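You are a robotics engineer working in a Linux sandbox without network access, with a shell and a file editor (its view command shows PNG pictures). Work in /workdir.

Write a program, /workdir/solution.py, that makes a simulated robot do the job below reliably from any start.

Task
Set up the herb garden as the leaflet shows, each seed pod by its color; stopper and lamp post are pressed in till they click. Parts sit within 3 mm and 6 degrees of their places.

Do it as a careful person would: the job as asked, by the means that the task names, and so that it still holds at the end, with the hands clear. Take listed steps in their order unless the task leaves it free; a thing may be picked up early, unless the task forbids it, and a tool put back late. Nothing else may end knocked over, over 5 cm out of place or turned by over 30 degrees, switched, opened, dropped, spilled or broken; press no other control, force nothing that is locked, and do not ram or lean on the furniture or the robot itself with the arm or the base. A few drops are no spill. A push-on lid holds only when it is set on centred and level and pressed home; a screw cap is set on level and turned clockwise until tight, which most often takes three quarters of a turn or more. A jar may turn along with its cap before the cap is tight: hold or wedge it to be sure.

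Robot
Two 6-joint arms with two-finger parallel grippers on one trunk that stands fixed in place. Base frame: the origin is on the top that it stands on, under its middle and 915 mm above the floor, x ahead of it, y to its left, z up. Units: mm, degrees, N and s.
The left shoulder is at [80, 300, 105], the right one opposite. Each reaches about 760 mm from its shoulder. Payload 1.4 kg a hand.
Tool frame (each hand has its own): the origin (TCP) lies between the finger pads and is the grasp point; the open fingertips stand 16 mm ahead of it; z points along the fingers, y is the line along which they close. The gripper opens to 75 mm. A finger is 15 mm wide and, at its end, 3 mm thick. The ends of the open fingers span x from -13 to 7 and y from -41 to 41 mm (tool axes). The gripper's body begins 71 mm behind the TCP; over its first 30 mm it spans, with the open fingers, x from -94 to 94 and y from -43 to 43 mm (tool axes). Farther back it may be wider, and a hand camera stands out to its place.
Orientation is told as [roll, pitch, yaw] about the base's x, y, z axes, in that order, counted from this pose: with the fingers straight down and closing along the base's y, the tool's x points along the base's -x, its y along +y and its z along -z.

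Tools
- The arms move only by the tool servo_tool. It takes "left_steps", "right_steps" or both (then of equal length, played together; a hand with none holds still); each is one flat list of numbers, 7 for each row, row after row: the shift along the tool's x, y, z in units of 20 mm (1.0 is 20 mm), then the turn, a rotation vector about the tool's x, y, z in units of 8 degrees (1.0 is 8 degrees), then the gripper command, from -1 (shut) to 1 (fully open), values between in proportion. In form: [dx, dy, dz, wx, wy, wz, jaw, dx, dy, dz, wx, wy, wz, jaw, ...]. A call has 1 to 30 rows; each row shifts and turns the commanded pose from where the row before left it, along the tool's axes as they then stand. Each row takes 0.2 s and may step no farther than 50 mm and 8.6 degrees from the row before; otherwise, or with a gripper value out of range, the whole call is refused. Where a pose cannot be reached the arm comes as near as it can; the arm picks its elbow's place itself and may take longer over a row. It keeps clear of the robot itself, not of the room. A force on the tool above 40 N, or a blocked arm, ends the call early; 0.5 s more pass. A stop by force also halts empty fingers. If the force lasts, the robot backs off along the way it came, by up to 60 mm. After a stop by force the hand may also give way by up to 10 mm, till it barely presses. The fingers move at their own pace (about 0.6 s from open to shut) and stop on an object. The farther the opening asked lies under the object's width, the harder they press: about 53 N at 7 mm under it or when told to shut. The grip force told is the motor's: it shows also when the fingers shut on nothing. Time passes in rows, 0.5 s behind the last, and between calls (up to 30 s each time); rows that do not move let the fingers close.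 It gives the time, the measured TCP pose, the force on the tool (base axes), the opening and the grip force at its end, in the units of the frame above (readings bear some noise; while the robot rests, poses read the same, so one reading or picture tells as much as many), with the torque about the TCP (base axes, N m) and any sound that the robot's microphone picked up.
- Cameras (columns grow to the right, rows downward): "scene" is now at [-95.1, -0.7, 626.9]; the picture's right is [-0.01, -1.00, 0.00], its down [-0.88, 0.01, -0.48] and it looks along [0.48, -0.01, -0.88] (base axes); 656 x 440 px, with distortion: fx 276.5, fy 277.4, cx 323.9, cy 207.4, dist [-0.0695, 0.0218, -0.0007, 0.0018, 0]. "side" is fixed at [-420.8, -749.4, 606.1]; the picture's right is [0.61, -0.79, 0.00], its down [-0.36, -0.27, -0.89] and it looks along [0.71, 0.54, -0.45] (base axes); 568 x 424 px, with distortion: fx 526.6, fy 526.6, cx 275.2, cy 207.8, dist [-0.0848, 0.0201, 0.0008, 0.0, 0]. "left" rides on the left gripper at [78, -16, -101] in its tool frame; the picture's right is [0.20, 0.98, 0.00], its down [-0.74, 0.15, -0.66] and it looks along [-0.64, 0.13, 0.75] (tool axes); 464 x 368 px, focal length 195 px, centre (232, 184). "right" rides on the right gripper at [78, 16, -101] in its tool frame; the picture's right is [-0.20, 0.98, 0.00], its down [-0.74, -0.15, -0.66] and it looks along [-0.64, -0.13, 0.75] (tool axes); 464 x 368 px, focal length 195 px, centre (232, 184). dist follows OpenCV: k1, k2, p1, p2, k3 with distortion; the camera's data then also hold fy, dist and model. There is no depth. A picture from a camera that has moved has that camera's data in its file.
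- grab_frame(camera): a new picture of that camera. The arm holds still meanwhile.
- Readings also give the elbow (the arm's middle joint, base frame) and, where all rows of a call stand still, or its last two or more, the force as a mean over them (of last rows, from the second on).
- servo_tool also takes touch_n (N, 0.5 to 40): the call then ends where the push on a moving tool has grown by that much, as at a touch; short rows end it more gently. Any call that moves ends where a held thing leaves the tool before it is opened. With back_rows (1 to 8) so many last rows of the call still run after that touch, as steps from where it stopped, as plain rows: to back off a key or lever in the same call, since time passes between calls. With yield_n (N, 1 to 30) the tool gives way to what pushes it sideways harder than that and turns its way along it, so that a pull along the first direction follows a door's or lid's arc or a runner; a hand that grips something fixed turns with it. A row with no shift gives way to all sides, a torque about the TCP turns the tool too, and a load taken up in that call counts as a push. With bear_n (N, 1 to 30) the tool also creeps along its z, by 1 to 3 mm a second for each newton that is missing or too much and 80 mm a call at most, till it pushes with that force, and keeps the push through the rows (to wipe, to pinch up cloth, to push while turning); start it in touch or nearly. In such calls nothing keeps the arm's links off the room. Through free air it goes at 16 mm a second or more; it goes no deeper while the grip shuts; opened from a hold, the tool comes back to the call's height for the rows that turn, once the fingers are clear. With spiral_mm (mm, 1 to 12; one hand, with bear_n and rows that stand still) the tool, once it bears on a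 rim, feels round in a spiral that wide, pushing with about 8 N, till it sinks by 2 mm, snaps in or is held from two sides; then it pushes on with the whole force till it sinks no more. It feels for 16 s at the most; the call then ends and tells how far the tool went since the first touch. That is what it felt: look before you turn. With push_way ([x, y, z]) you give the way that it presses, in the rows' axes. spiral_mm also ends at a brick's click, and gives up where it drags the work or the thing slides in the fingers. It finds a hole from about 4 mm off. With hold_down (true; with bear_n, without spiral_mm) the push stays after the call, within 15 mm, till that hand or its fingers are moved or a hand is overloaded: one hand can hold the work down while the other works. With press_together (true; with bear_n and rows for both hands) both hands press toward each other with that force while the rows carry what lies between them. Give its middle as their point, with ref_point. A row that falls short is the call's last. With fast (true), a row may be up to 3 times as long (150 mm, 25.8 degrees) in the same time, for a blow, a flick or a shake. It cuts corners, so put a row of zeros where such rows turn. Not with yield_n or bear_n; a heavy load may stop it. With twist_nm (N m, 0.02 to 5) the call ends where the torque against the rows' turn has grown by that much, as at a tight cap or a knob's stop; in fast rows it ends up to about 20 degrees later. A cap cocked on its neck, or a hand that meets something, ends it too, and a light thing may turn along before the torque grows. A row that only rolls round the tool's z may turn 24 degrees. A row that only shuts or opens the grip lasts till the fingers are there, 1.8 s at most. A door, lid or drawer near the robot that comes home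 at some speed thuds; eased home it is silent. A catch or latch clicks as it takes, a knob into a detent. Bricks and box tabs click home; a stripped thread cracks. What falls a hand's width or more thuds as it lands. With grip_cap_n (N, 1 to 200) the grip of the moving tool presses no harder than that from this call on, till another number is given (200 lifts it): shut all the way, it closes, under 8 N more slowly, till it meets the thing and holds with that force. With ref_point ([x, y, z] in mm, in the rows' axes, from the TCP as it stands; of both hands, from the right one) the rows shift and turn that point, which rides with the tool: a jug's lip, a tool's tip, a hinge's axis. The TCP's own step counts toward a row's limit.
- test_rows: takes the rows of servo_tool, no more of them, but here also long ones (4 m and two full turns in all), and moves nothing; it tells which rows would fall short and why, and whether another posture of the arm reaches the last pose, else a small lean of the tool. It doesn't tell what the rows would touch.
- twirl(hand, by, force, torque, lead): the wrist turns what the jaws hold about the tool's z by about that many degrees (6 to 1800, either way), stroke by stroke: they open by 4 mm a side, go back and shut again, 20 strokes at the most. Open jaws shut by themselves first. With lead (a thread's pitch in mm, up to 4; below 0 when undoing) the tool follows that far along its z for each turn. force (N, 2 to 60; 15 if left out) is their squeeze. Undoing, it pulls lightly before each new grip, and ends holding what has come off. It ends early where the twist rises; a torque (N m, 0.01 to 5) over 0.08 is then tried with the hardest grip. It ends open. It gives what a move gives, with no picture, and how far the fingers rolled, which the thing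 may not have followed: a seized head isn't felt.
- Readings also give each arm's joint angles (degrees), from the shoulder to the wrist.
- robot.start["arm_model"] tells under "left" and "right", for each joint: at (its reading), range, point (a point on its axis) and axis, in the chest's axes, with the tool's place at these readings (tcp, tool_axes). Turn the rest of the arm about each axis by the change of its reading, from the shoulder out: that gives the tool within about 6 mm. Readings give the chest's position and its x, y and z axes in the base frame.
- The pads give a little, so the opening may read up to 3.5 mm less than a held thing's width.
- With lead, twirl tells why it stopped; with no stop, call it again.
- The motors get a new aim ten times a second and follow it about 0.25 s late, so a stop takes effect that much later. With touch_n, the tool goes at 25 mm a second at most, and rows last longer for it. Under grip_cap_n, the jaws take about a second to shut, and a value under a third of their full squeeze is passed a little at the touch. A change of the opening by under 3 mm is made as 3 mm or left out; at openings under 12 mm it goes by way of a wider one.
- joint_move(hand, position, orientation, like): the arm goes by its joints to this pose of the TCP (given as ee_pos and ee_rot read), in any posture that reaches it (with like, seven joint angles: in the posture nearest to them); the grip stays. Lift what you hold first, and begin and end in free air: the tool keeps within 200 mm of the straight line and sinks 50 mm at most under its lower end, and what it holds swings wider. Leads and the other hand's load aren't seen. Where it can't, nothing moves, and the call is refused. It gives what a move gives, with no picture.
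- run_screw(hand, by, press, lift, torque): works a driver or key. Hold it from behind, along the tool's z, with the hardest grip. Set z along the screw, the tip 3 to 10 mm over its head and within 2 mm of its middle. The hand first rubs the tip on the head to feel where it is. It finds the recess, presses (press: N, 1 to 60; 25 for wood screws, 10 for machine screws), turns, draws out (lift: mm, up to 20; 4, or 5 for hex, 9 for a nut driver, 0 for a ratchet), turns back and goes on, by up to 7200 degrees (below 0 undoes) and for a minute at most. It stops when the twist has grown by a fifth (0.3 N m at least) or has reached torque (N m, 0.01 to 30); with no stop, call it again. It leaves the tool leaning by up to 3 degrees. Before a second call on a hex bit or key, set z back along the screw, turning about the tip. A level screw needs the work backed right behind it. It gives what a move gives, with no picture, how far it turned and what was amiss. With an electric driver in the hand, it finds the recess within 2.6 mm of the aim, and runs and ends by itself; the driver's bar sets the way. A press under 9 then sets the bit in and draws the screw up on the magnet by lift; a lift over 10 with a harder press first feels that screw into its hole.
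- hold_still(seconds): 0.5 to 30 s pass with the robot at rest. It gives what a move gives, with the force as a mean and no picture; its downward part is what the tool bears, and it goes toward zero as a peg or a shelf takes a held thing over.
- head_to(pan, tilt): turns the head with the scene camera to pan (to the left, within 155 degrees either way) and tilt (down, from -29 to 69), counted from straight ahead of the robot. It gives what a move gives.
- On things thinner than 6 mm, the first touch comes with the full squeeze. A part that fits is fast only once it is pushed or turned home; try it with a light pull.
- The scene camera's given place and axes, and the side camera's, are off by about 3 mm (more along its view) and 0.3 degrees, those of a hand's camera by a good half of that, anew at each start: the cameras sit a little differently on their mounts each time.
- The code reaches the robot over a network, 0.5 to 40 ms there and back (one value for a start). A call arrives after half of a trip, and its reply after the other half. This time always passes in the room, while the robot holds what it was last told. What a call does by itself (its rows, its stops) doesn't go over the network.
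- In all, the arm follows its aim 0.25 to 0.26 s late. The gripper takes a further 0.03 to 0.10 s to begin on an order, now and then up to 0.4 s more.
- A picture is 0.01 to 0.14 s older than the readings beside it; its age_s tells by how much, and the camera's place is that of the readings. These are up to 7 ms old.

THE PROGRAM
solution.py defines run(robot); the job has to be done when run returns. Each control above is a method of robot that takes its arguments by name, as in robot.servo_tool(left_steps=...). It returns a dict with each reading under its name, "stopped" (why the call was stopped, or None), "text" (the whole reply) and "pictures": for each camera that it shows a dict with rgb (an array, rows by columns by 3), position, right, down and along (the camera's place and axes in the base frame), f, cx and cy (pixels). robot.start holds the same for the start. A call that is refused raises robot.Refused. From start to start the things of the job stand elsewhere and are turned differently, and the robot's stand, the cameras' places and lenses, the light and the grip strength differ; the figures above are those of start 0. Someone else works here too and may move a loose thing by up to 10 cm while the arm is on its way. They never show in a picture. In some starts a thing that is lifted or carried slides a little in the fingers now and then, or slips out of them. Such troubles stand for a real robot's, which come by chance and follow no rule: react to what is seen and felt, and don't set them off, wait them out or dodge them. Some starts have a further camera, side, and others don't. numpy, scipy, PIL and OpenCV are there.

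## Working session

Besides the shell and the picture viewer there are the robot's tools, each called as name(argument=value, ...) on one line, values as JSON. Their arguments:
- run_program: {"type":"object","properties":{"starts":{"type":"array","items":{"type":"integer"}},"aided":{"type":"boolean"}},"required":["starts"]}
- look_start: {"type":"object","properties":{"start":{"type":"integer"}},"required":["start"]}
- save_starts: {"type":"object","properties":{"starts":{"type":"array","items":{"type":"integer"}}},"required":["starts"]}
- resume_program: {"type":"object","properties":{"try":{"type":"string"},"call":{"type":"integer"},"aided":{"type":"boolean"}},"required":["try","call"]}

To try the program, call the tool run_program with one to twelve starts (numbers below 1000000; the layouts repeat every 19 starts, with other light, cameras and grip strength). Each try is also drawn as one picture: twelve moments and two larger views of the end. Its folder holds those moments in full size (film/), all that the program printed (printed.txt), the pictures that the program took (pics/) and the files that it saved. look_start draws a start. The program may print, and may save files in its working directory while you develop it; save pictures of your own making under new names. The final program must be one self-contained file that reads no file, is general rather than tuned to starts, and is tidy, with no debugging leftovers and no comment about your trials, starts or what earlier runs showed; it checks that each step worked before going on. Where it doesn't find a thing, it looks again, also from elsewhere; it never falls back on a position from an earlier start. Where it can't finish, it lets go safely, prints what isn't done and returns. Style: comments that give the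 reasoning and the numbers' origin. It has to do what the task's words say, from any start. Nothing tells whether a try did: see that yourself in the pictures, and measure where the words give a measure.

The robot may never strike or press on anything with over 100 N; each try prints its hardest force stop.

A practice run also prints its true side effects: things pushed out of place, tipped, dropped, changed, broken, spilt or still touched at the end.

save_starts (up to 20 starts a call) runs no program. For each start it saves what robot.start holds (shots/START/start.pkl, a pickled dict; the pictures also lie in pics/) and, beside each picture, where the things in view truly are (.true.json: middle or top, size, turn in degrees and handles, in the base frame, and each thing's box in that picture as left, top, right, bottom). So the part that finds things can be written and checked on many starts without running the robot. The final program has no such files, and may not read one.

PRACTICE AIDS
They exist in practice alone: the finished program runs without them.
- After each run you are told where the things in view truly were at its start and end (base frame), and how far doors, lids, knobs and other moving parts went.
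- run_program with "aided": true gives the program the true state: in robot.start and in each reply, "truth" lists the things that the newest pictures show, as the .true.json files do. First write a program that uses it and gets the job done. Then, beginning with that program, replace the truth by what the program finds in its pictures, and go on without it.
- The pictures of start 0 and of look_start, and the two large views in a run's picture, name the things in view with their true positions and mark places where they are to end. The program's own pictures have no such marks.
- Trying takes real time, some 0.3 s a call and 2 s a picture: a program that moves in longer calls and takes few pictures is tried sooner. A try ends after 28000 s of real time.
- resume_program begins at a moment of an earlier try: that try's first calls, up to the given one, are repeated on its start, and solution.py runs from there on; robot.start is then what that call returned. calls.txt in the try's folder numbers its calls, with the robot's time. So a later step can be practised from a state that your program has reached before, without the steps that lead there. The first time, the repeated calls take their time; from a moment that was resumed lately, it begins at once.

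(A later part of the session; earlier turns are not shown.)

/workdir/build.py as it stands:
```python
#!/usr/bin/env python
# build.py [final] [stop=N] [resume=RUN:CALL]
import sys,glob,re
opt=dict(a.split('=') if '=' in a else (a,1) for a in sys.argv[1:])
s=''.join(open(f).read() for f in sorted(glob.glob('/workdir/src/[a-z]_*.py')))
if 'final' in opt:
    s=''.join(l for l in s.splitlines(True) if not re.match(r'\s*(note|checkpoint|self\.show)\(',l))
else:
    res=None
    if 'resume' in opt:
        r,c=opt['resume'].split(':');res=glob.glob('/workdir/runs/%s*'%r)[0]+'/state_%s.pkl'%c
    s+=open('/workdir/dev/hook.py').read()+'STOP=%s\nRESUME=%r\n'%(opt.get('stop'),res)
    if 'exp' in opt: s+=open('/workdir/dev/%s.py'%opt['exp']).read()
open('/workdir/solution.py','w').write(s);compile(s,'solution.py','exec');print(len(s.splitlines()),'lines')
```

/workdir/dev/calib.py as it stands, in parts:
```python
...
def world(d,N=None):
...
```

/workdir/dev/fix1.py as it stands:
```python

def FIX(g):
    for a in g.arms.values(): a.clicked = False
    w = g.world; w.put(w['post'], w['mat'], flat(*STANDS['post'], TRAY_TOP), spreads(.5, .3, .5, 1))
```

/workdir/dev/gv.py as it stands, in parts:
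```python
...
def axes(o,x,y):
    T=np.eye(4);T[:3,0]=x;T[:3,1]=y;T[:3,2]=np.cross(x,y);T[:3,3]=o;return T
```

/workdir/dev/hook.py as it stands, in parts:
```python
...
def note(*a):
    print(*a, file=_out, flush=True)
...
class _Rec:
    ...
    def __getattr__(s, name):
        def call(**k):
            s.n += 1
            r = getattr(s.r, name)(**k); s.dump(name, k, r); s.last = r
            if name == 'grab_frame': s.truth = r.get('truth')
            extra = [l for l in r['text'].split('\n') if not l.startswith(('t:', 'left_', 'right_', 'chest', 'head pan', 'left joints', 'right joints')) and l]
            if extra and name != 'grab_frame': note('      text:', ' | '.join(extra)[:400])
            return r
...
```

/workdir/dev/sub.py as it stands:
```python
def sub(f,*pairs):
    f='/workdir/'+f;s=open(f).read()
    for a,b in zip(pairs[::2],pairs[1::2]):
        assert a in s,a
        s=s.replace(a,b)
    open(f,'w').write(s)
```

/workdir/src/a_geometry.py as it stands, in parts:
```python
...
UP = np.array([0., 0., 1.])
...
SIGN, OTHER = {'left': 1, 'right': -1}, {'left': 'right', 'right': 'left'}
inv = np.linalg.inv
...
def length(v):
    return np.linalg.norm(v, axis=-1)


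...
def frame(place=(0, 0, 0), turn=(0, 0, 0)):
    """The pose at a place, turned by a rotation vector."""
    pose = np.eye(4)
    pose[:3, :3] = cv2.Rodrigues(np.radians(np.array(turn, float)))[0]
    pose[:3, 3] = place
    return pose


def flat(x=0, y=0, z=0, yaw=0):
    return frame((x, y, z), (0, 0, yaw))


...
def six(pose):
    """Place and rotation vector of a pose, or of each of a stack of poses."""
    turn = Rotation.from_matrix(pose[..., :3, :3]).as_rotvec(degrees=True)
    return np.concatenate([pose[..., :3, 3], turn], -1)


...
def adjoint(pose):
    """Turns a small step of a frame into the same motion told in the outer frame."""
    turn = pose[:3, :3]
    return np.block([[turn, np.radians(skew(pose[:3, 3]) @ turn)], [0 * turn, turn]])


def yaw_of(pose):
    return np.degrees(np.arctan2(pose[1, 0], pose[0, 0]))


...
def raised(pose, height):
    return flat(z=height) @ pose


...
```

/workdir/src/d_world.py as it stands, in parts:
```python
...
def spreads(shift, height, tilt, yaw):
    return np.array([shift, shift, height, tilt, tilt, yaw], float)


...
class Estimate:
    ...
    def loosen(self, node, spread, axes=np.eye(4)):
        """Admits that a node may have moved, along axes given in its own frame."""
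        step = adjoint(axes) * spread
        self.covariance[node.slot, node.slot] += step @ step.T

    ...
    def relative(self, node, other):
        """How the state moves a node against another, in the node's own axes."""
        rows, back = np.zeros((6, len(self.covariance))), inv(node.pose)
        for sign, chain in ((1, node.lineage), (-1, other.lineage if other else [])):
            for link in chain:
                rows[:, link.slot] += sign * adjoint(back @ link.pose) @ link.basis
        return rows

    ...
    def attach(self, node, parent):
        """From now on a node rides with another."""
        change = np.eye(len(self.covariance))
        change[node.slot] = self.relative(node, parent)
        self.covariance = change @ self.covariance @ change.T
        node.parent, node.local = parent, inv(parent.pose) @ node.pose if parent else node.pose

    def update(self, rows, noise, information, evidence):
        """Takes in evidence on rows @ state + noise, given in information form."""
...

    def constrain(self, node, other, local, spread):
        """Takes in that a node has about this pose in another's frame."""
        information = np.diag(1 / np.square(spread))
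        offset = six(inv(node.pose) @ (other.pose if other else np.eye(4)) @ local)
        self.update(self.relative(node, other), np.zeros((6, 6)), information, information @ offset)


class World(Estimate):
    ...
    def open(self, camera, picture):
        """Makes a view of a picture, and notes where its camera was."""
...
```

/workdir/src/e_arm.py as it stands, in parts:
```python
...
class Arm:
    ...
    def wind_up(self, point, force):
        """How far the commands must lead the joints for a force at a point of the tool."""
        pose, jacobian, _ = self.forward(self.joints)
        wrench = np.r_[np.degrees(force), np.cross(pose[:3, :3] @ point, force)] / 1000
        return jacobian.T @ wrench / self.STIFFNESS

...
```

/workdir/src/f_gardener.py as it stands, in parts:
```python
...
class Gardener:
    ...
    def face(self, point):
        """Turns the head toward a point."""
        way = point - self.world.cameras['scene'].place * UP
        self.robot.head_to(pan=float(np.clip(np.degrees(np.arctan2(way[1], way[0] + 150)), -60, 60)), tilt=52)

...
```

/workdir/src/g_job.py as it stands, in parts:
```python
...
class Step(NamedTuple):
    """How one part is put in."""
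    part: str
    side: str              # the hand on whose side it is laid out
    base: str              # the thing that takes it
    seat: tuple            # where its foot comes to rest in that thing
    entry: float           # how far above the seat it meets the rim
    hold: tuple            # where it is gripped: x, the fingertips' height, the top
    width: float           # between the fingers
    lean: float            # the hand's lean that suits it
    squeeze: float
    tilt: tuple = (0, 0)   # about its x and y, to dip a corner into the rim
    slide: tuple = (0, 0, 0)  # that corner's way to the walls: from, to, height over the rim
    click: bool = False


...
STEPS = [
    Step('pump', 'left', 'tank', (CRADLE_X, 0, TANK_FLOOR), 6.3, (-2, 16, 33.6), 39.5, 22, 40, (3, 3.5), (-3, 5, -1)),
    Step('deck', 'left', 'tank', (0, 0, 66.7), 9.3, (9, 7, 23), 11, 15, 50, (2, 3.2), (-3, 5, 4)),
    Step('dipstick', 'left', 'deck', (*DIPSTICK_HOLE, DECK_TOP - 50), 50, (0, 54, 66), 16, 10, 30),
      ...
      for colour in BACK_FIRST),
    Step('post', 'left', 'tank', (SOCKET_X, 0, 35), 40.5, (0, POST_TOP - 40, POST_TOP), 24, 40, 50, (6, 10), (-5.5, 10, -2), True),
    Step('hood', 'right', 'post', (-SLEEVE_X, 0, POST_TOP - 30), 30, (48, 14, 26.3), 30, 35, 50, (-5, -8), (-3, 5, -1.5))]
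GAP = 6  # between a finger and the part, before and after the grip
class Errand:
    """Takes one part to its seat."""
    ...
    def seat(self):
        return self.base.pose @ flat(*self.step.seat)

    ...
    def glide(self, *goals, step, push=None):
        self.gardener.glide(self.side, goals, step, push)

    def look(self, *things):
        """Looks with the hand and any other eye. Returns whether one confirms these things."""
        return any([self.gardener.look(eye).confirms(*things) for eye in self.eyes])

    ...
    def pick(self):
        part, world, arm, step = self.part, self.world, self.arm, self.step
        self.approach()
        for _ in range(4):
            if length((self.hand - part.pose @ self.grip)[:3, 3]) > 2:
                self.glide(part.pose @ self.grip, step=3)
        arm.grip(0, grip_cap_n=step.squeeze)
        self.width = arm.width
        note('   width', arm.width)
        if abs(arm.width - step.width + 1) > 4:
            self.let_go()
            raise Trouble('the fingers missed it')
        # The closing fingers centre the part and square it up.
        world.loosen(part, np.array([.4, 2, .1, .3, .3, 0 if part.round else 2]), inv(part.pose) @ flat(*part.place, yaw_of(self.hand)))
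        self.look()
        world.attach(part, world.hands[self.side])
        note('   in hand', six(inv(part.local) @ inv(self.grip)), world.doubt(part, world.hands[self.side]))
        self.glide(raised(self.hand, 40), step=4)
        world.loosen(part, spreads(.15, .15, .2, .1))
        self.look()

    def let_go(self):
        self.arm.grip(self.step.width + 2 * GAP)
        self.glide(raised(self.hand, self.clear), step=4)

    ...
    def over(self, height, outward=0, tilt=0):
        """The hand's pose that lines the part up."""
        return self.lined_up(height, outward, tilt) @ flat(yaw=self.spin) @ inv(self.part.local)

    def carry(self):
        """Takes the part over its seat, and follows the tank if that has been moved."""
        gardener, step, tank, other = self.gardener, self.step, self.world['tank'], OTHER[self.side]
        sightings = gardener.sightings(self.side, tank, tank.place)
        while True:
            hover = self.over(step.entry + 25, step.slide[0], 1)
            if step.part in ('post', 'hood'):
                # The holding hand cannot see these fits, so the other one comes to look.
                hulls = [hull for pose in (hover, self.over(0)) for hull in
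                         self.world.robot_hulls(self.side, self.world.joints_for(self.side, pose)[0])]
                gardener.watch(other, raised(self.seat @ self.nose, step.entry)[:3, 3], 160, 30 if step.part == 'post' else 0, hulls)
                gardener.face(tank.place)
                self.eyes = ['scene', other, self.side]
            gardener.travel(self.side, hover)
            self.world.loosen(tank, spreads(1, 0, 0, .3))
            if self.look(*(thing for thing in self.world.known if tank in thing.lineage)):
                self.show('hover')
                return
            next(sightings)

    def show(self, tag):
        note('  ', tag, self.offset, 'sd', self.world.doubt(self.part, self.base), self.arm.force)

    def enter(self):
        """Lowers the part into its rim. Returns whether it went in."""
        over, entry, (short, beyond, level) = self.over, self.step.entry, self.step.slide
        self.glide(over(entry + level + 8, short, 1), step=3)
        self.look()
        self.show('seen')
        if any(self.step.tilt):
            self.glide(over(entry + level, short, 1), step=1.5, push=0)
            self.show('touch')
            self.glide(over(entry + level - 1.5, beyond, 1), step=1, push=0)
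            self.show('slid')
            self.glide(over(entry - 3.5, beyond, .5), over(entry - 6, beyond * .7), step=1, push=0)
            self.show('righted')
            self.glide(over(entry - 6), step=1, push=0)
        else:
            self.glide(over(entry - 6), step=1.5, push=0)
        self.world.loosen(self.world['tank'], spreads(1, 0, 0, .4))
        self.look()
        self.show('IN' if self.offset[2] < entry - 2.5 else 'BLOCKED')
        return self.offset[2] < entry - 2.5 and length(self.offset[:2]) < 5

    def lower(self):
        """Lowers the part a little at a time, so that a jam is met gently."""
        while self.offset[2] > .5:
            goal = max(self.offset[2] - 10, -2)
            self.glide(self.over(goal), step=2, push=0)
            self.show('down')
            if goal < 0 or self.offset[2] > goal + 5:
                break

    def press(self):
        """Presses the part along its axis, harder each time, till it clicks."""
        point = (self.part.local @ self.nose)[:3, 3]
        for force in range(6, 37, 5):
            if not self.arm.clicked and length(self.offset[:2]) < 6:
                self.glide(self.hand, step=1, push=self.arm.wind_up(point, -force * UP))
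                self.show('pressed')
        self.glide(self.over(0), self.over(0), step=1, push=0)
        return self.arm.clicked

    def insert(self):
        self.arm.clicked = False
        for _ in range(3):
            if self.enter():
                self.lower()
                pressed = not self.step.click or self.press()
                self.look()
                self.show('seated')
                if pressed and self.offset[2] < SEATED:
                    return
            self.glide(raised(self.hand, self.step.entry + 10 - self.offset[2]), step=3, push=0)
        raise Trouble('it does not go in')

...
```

View /workdir/v/a.png

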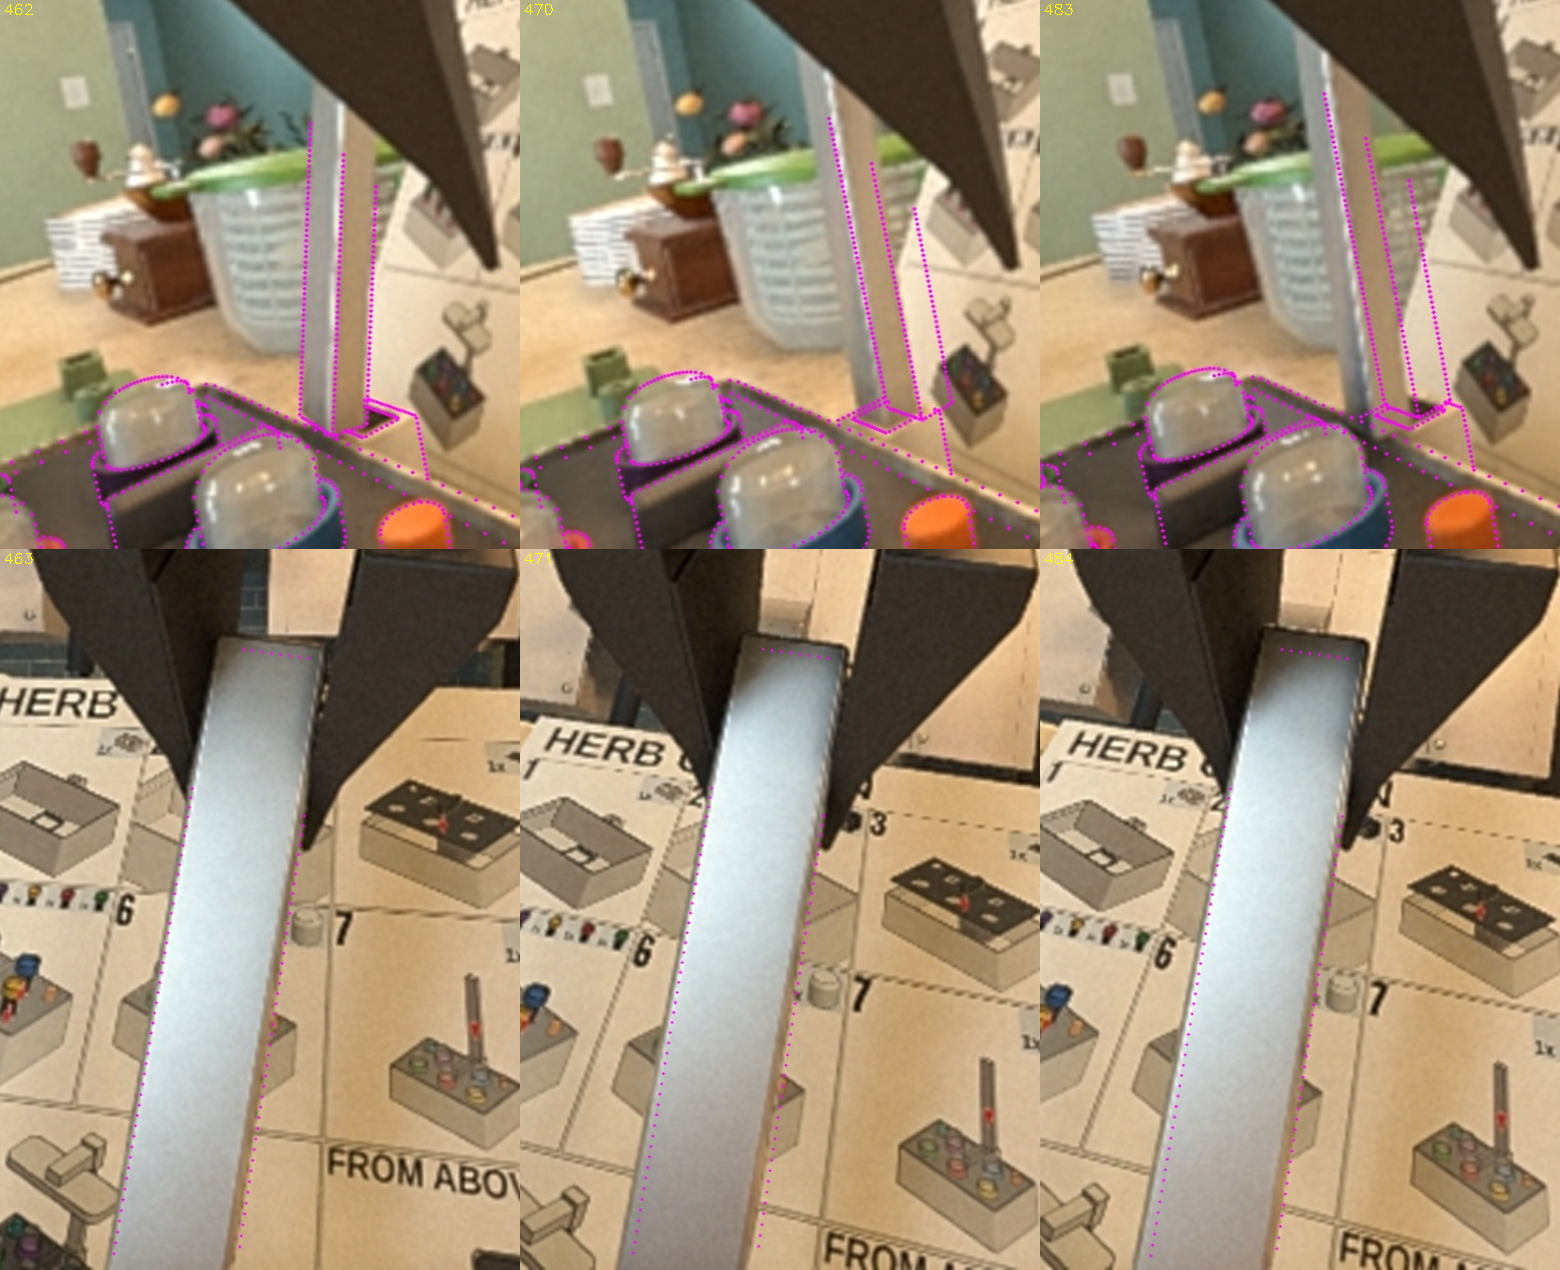

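```bash
cd /workdir/dev && python - <<'E' && cd .. && python build.py resume=020:441 exp=fix1
from sub import sub
s=open('../src/g_job.py').read()
a=s.index("    def enter(self):");b=s.index("    def lower(self):")
s=s[:a]+'''    def force(self, outward, down):
        """The wind-up that pushes the part's nose toward the far corner of its seat, and down."""
        way = self.seat[:3, :3] @ (outward, -SIGN[self.side] * outward, -down)
        return self.arm.wind_up((self.part.local @ self.nose)[:3, 3], way)

    def touched(self):
        """Admits that a touch may have shifted the tank, and the part in the pads."""
        self.world.loosen(self.world['tank'], spreads(1, 0, 0, .4))
        self.world.loosen(self.part, np.array([.2, 0, .2, .3, 1.5, .3]), inv(self.part.local))

    def enter(self):
        """Lowers the part into its rim. Returns whether it went in."""
        over, entry, (short, level, outward, down) = self.over, self.step.entry, self.step.slide
        depth = min(entry, 14) if any(self.step.tilt) else 6
        self.glide(over(entry + level + 10, short, 1), step=3)
        self.look()
        self.show('seen')
        if any(self.step.tilt):
            self.glide(over(entry + level, short, 1), step=1.5, push=0)
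            self.show('touch')
            self.glide(over(entry + level - .5, short, 1), step=.2, push=self.force(0, down))
            self.show('down')
            self.glide(over(entry + level - 1, 0, 1), step=.6, push=self.force(outward, down))
            self.show('slid')
            self.glide(over(entry - 2), over(entry - 4), step=1, push=self.force(outward, down))
            self.show('righted')
            if length(self.offset[:2]) > 15:
                return False
        self.glide(over(entry - depth), step=1.5, push=0)
        self.touched()
        self.show('sunk')
        if depth < 14:
            self.look()
        self.show('IN' if self.offset[2] < entry - depth / 2 else 'BLOCKED')
        if self.offset[2] > entry - depth / 2:
            return False
        self.world.constrain(self.part, self.base, self.nose, inv(self.base.pose) @ self.seat @ self.nose, spreads(1.5, 1e3, 1e3, 1e3))
        return True

'''+s[b:]
open('../src/g_job.py','w').write(s)
sub('src/g_job.py',"(3, 3.5), (-3, 5, -1))","(3, 3.5), (-3, 0, 1.3, 2))","(2, 3.2), (-3, 5, 4))","(2, 3.2), (-3, 4, 1.3, 0))","(-5.5, 10, -2)","(-4, 0, 1.5, 2.5)","(-3, 5, -1.5)","(-3, 0, 1, 1.5)",
"slide: tuple = (0, 0, 0)  # that corner's way to the walls: from, to, height over the rim","slide: tuple = (0, 0, 0, 0)  # that corner's way to the walls: from, height, push outward and down",
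"        point = (self.part.local @ self.nose)[:3, 3]\n","","self.arm.wind_up(point, -force * UP)","self.force(0, force)",
"length(self.offset[:2]) < 6","length(self.offset[:2]) < 10",
'''        self.look()
        world.attach(part, world.hands[self.side])
''','''        self.square()
        self.look()
        world.attach(part, world.hands[self.side])
''',
'''    def let_go(self):''','''    def square(self):
        """Takes in that the part lies midway between the pads, and flat against them."""
        grip = self.grip
        if self.part.round:
            grip = flat(yaw=yaw_of(inv(self.part.pose) @ self.hand) - yaw_of(grip)) @ grip
        spread = np.array([1e3, .3, 1e3, .4, 1e3, .4])
        self.world.constrain(self.part, self.world.hands[self.side], grip, np.eye(4), spread)

    def let_go(self):''',
"            self.glide(raised(self.hand, self.step.entry + 10 - self.offset[2]), step=3, push=0)\n","            self.glide(raised(self.hand, self.step.entry + 14 - self.offset[2]), step=3, push=0)\n            self.touched()\n            self.look()\n",
"self.eyes = ['scene', other, self.side]","self.eyes = [self.side, other]","                gardener.face(tank.place)\n","")
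sub('src/d_world.py','''    def constrain(self, node, other, local, spread):
        """Takes in that a node has about this pose in another's frame."""
        information = np.diag(1 / np.square(spread))
        offset = six(inv(node.pose) @ (other.pose if other else np.eye(4)) @ local)
        self.update(self.relative(node, other), np.zeros((6, 6)), information, information @ offset)
''','''    def constrain(self, node, other, mark, other_mark, spread):
        """Takes in that a frame marked on a node meets one marked on another, along its own axes."""
        information = np.diag(1 / np.square(spread))
        offset = six(inv(node.pose @ mark) @ other.pose @ other_mark)
        self.update(adjoint(inv(mark)) @ self.relative(node, other), np.zeros((6, 6)), information, information @ offset)
''')
# truth beside each 'show'
open('hook.py','a').write('''
def _show(e, tag):
    extra = ''
    if REC.truth and REC.n == REC.tn:
        t = [x for x in REC.truth if e.part.name.split()[-1] in x['name']]
        t = min(t, key=lambda x: length(np.array(x['centre']) - e.part.place), default=None)
        if t: extra = 'TRUE %s z%d t%d y%d' % (t['centre'][:2], t['foot_top_z'][0], t['tilt'], t['yaw'] + 90)
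    note('  ', tag, e.offset, e.arm.force, extra)
Errand.show = _show
''')
sub('dev/hook.py',"s.truth = r.get('truth')","s.truth = r.get('truth'); s.tn = s.n")
E
cat >> dev/fix1.py <<'E'
_enter = Errand.enter
def _rep(e):
    for i in range(3):
        ok = _enter(e); e.look(); e.show('CHECK %s' % ok)
        e.glide(raised(e.hand, e.step.entry + 14 - e.offset[2]), step=3, push=0); e.touched(); e.look()
    return _enter(e)
Errand.enter = _rep
E
python build.py resume=020:441 exp=fix1
```

```text
1525 lines
1532 lines
```

resume_program(try="020_start0", call=441, aided=true)

```text
start 0: the program ran to its end; ended at 1207 s after 166 calls; force stops 0; side effects: garden post is still touched; picture: runs/026_start0/film.png
truly, at the start (base frame, mm): herb garden tank middle [320.0, 60.0, 38.0], turned -88.0 degrees; water pump middle [352.0, 261.0, 32.0], turned -96.0 degrees; pod deck middle [248.0, 371.0, 21.0], turned -96.0 degrees; basil seed pod middle [262.0, -426.0, 33.0], turned -87.0 degrees; clear dome middle [319.0, -303.0, 23.0], turned -87.0 degrees; chili seed pod middle [268.0, -546.0, 33.0], turned -87.0 degrees; clear dome middle [322.0, -363.0, 23.0], turned -87.0 degrees; dill seed pod middle [256.0, -307.0, 33.0], turned -87.0 degrees; clear dome middle [325.0, -423.0, 23.0], turned -87.0 degrees; thyme seed pod middle [259.0, -366.0, 33.0], turned -87.0 degrees; clear dome middle [328.0, -483.0, 23.0], turned -87.0 degrees; mint seed pod middle [265.0, -486.0, 33.0], turned -87.0 degrees; clear dome middle [331.0, -543.0, 23.0], turned -87.0 degrees; orange dipstick middle [366.0, 400.0, 42.0], turned -96.0 degrees; grow lamp hood middle [432.0, -418.0, 26.0], turned -87.0 degrees; teal filler stopper middle [359.0,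 335.0, 21.0], turned -96.0 degrees
truly, at the end (base frame, mm): herb garden tank middle [321.0, 60.0, 38.0], turned -88.0 degrees; pod deck middle [308.0, 59.0, 78.0], turned -88.0 degrees; basil seed pod middle [275.0, 128.0, 61.0], turned -87.0 degrees; clear dome middle [333.0, 105.0, 90.0], turned -28.0 degrees; chili seed pod middle [278.0, 57.0, 61.0], turned -84.0 degrees; clear dome middle [335.0, 15.0, 90.0], turned -28.0 degrees; dill seed pod middle [281.0, -12.0, 61.0], turned -87.0 degrees; clear dome middle [276.0, 128.0, 90.0], turned 2.0 degrees; thyme seed pod middle [333.0, 105.0, 61.0], turned -89.0 degrees; clear dome middle [277.0, 57.0, 90.0], turned 2.0 degrees; mint seed pod middle [336.0, 15.0, 61.0], turned -89.0 degrees; clear dome middle [280.0, -12.0, 90.0], turned 17.0 degrees; orange dipstick middle [356.0, -28.0, 54.0], turned -148.0 degrees; grow lamp hood middle [432.0, -418.0, 26.0], turned -87.0 degrees; teal filler stopper middle [349.0, 148.0, 76.0], turned -127.0 degrees; lamp post middle [391.0, 29.0, 184.0], turned -91.0 degrees
aceback (most recent call last):
  File "solution.py", line 1506, in run
    work(g)
    ~~~~^^^
  File "solution.py", line 1433, in work
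    Errand(gardener, step).run()
    ~~~~~~~~~~~~~~~~~~~~~~~~~~^^
  File "solution.py", line 1421, in run
    self.insert()
    ~~~~~~~~~~~^^
  File "solution.py", line 1401, in insert
    raise Trouble('it does not go in')
<run_path>.Trouble: it does not go in

calls 166 real 658 cpu 26
```

```bash
cd /workdir && grep -v "glide\|^ *\(File\|work\|~\)" runs/026*/out.txt | sed 's/dome [-0-9.]* *//g; s/  */ /g' | grep -v "look.*left\|look.*scene" | cut -c1-140 | head -100
```

```text
## call 441 t 0
== post tank
 travel right [ 290. -299.9 300. ] room 18 at 150 [-6.1 -0.3 -4.2 -0.1 -1.5 -0.2]
 plan cost 3.8 lean 54 turn 0 spin 0
 travel left [380.7 471.6 254.5] room 18 at 0 [ 2.5 -0.8 0.5 0. 0.2 -0.2]
 width 22.3
 in hand [-1. 1.2 0.4 0.4 0.9 -0. ] [2.2 0.7 1.3 0.2 0.5 0.4]
 watch cost 17.5 room 41 range 292
 travel right [ 381.8 -105.4 175.2] room 18 at 0 [ 1.7 -1.5 2. -0.2 0.6 0.1]
 travel left [421.9 50.7 257.8] room 18 at 0 [-2.3 -2.2 -1.9 0.2 -0.1 -0.1]
 look 457 right post 0.44 | all 0.52
 hover [-5.1 9.6 65. 6.5 10.5 1.4] [-4.3 6.4 -7.2] TRUE [399.0, 53.0] z103 t12 y0
 look 460 right post 0.46 | all 0.51
 seen [-4. 6.4 45.5 6.9 10.7 0.2] [ 5.3 -5.7 4.8] TRUE [399.0, 47.0] z82 t12 y-2
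 touch [-6.7 7.6 38.2 6.7 10.7 0. ] [ 5. -4.6 4.3] 
 down [-7. 7.1 37.1 6.5 10.4 -0. ] [ 2.1 -2.5 3.3] 
 slid [ 9.4 -13.7 37.4 4.1 9. 0.5] [-3.7 5.1 -4.5] 
 righted [ 9.5 -23.2 36.7 -3.3 -1. 0.2] [ 3.5 -3.7 2.9] 
 look 467 right post 0.42 | all 0.50
 CHECK False [ 7.6 -20.6 36. -2.8 -0.6 0.3] [ 3.5 -3.7 2.9] TRUE [392.0, 37.0] z74 t3 y-1
 look 470 right post 0.45 | all 0.52
 look 473 right post 0.46 | all 0.52
 seen [-5. 1.4 49.7 5.9 9.6 -0.2] [-5.2 4.5 -6.1] TRUE [396.0, 43.0] z87 t11 y-2
 touch [-4.6 2.7 38.4 5.9 10.1 0. ] [ 4. -6.2 4.6] 
 down [-5.6 5.6 39.8 6.3 10.3 -0.1] [ 1.6 -2.4 0.7] 
 slid [ 12.9 -17.5 38.1 3.5 8.5 0.5] [-5. 5.6 -5.4] 
 righted [ 9.3 -23. 35.6 -3.1 -0.9 -0.2] [ 4.1 -3.3 3. ] 
 look 480 right post 0.43 | all 0.50
 CHECK False [ 5.8 -20.4 34.1 -2.4 0.1 -0.1] [ 4.1 -3.3 3. ] TRUE [391.0, 37.0] z73 t3 y-1
 look 483 right post 0.45 | all 0.51
 look 486 right post 0.48 | all 0.51
 seen [-2.2 2.5 51.9 6.2 9.9 -0.2] [-4.9 4.6 -6.1] TRUE [399.0, 44.0] z88 t11 y-1
 touch [-4. 4.2 39.4 6.2 10.1 -0.2] [ 4.5 -5. 5. ] 
 down [-4.1 4.5 38.9 6.1 10. -0.1] [ 3.1 -3.9 5.7] 
 slid [ 8.2 -14.6 36.9 3.7 9.2 1. ] [-4.3 4.6 -4. ] 
 righted [ 9.1 -23.6 35.6 -3.4 -1.1 -0.1] [ 3.7 -4.1 3.1] 
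 look 493 right post 0.43 | all 0.50
 CHECK False [ 5.8 -22.2 33.6 -3.1 -0.2 -0.1] [ 3.7 -4.1 3.1] TRUE [391.0, 36.0] z72 t4 y-1
 look 496 right post 0.44 | all 0.51
 look 499 right post 0.45 | all 0.51
 seen [-2.5 1.8 49.1 5.7 10. 0.1] [-4.5 3.8 -4.8] TRUE [399.0, 44.0] z87 t11 y-1
 touch [-2.9 2.9 38.3 6. 9.9 0. ] [ 4.5 -4.6 4.3] 
 down [-3.5 3.7 38. 6.1 10.1 0. ] [ 1. -1.1 0.7] 
 slid [ 6.8 -11.7 36.8 4.3 9.3 0.2] [-4.7 4.6 -4.6] 
 righted [ 9.1 -21.9 34.9 -3.1 -0.9 -0.1] [ 3.5 -3.5 2.7] 
 look 507 right post 0.45 | all 0.51
 look 510 right post 0.46 | all 0.51
 seen [-3.3 2.9 49.5 5.8 9.9 -0.3] [-4.4 3.5 -5.2] TRUE [398.0, 45.0] z87 t11 y-1
 touch [-4.5 3. 38.5 6. 10.2 -0.5] [ 4.3 -5.1 4.1] 
 down [-5.1 3.8 38. 6.2 10.3 -0.4] [-0.8 1.4 -1.6] 
 slid [ 8.1 -14.5 37.2 3.8 9.2 0.7] [-3.5 4.2 -3.9] 
 righted [ 8. -21.4 35.2 -3.1 -0.7 -0. ] [ 3.9 -3.8 3.2] 
 look 517 right post 0.44 | all 0.50
 CHECK False [ 5.3 -19.5 34.7 -2.7 0.1 0.2] [ 3.9 -3.8 3.2] TRUE [391.0, 38.0] z72 t4 y-1
 look 520 right post 0.45 | all 0.51
 look 523 right post 0.48 | all 0.51
 seen [-5.1 3. 49. 5.9 10.1 -0.1] [-4.6 3.9 -5.4] TRUE [396.0, 45.0] z87 t11 y-1
 touch [-4.6 3.6 37.9 6.2 10.3 -0.2] [ 3.2 -4. 2.1] 
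 down [-4.9 4.3 37.5 6.2 10.3 -0. ] [-0.1 0.7 -1.8] 
 slid [ 5.1 -10.6 36. 4.7 9.8 0.2] [-4.8 5.3 -5.1] 
 righted [ 7.9 -22.6 35.3 -3.1 -0.7 -0.1] [ 3.9 -3.7 2.9] 
 look 530 right post 0.41 | all 0.49
 CHECK False [ 5.9 -21.1 33.9 -2.7 -0.1 -0.1] [ 3.9 -3.7 2.9] TRUE [391.0, 36.0] z73 t4 y-1
 look 533 right post 0.44 | all 0.50
 look 536 right post 0.46 | all 0.50
 seen [-5.8 4. 49. 6.2 10.6 -0.1] [-4.3 4.6 -6. ] TRUE [397.0, 45.0] z88 t12 y-2
 touch [-4.9 3.6 38.1 6.2 10.4 -0.4] [ 3.7 -4.7 3. ] 
 down [-5.1 4.6 37.1 6.4 10.4 -0.3] [ 2.7 -3.5 4.2] 
 slid [ 7. -14.4 36.9 3.8 9.5 0.9] [-3.1 3.9 -3.6] 
 righted [ 7.2 -20.7 35. -2.9 -0.3 -0.2] [ 3.6 -3.6 2.8] 
 look 543 right post 0.43 | all 0.50
 CHECK False [ 5.1 -19.4 33.8 -2.6 0.4 -0.2] [ 3.6 -3.6 2.8] TRUE [391.0, 38.0] z73 t4 y-1
 look 546 right post 0.46 | all 0.51
 look 549 right post 0.46 | all 0.50
 seen [-3.9 3.6 51.1 5.7 10.2 -0.2] [-4.8 4.4 -5.6] TRUE [397.0, 44.0] z89 t11 y-2
 touch [-5.9 2.9 38.4 6.2 10.5 -0.5] [ 4.5 -4.5 3.8] 
 down [-5.8 3.6 37.7 5.9 10.3 -0.3] [ 1.7 -2.1 3.3] 
 slid [ 5.7 -12.1 37.2 4.4 9.7 0.4] [-3.8 4.7 -3.8] 
 righted [ 7.4 -20.3 34.9 -3.1 -0.3 -0.1] [ 3.6 -3.4 2.4] 
 look 557 right post 0.45 | all 0.50
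 look 560 right post 0.46 | all 0.50
 seen [-5.9 4.8 48.8 6.2 10.4 -0.3] [-4.8 4.4 -5.6] TRUE [396.0, 46.0] z87 t12 y-3
 touch [-4.9 2. 37.5 6. 10.5 -0.6] [ 4.2 -4.7 3.4] 
 down [-5.4 2.2 37. 6.1 10.6 -0.6] [ 1.6 -1.5 0.8] 
 slid [ 4.4 -13.9 36.2 3.9 9.8 0.3] [-4. 5.1 -4.5] 
 righted [ 7. -22.4 34.3 -3. -0. -0.1] [ 3.8 -3.6 3. ] 
 look 567 right post 0.43 | all 0.50
 CHECK False [ 6.1 -21.7 34.3 -2.9 0.3 -0.3] [ 3.8 -3.6 3. ] TRUE [391.0, 36.0] z73 t4 y-2
 look 570 right post 0.44 | all 0.50
 look 573 right post 0.46 | all 0.50
 seen [-2.6 2.2 51.1 5.9 10.1 -0.4] [-4.4 4.3 -5.5] TRUE [398.0, 43.0] z88 t11 y-2
 touch [-3.4 1.8 38.7 6.1 10.5 -0.4] [ 4.5 -4.4 4. ] 
 down [-3.8 1.7 38. 5.7 10. -0.4] [ 3.9 -4.2 6.3] 
 slid [ 4.8 -11.5 37. 4.2 9.6 0.5] [-4. 5. -4.9] 
 righted [ 7. -23.6 33.9 -3.3 -0.2 0. ] [ 3.6 -3.9 2.8] 
 look 580 right post 0.44 | all 0.50
 CHECK False [ 5.7 -23.2 33. -3.2 0.2 -0.1] [ 3.6 -3.9 2.8] TRUE [391.0, 35.0] z71 t4 y-2
 look 583 right post 0.44 | all 0.50
 look 586 right post 0.46 | all 0.51
 seen [-3.4 3. 51.5 5.9 10.2 0.2] [-4.5 4.8 -5.7] TRUE [397.0, 44.0] z89 t11 y-1
```

```bash
cd /workdir; ls; ls src dev runs; wc -l src/*; cat build.py
```

```text
build.py
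dev
pics
runs
sheet.py
shots
solution.py
src
start0
v
dev:
c1.py
c2.py
c3.py
c4.py
calib.py
crop.py
err0.pkl
ex1.py
ex2.py
ex3.py
f_job_old.py
fit_board.pkl
fit_mat.pkl
fit_tank.pkl
fix1.py
geo.py
gv.py
hook.py
k1.py
k2.py
k3.py
kin.py
lib0.py
lk.py
o.sh
replay.py
rl.py
sc.py
see.py
sub.py
survey.py
t1.py
t2.py
t3.py
t4.py
t5.py
t6.py
t7.py
tw.py
vis0.py
x1.py
x2.py
x3.py

runs:
002_start1
003_start0
004_start0
005_start0
006_start0
008_start1
008_start40004
008_start900009
009_start1
009_start40004
009_start60006
009_start900009
010_start0
011_start0
012_start0
013_start0
014_start0
015_start0
016_start0
017_start0
018_start0
019_start0
020_start0
021_start0
022_start0
023_start0
024_start0
025_start0
026_start0

src:
a_geometry.py
b_shapes.py
c_view.py
d_world.py
e_arm.py
f_gardener.py
g_job.py
  104 src/a_geometry.py
  173 src/b_shapes.py
  155 src/c_view.py
  363 src/d_world.py
  171 src/e_arm.py
  185 src/f_gardener.py
  288 src/g_job.py
 1439 total
#!/usr/bin/env python
# build.py [final] [stop=N] [resume=RUN:CALL]
import sys,glob,re
opt=dict(a.split('=') if '=' in a else (a,1) for a in sys.argv[1:])
s=''.join(open(f).read() for f in sorted(glob.glob('/workdir/src/[a-z]_*.py')))
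if 'final' in opt:
    s=''.join(l for l in s.splitlines(True) if not re.match(r'\s*(note|checkpoint|self\.show)\(',l))
else:
    res=None
    if 'resume' in opt:
        r,c=opt['resume'].split(':');res=glob.glob('/workdir/runs/%s*'%r)[0]+'/state_%s.pkl'%c
    s+=open('/workdir/dev/hook.py').read()+'STOP=%s\nRESUME=%r\n'%(opt.get('stop'),res)
    if 'exp' in opt: s+=open('/workdir/dev/%s.py'%opt['exp']).read()
open('/workdir/solution.py','w').write(s);compile(s,'solution.py','exec');print(len(s.splitlines()),'lines')
```

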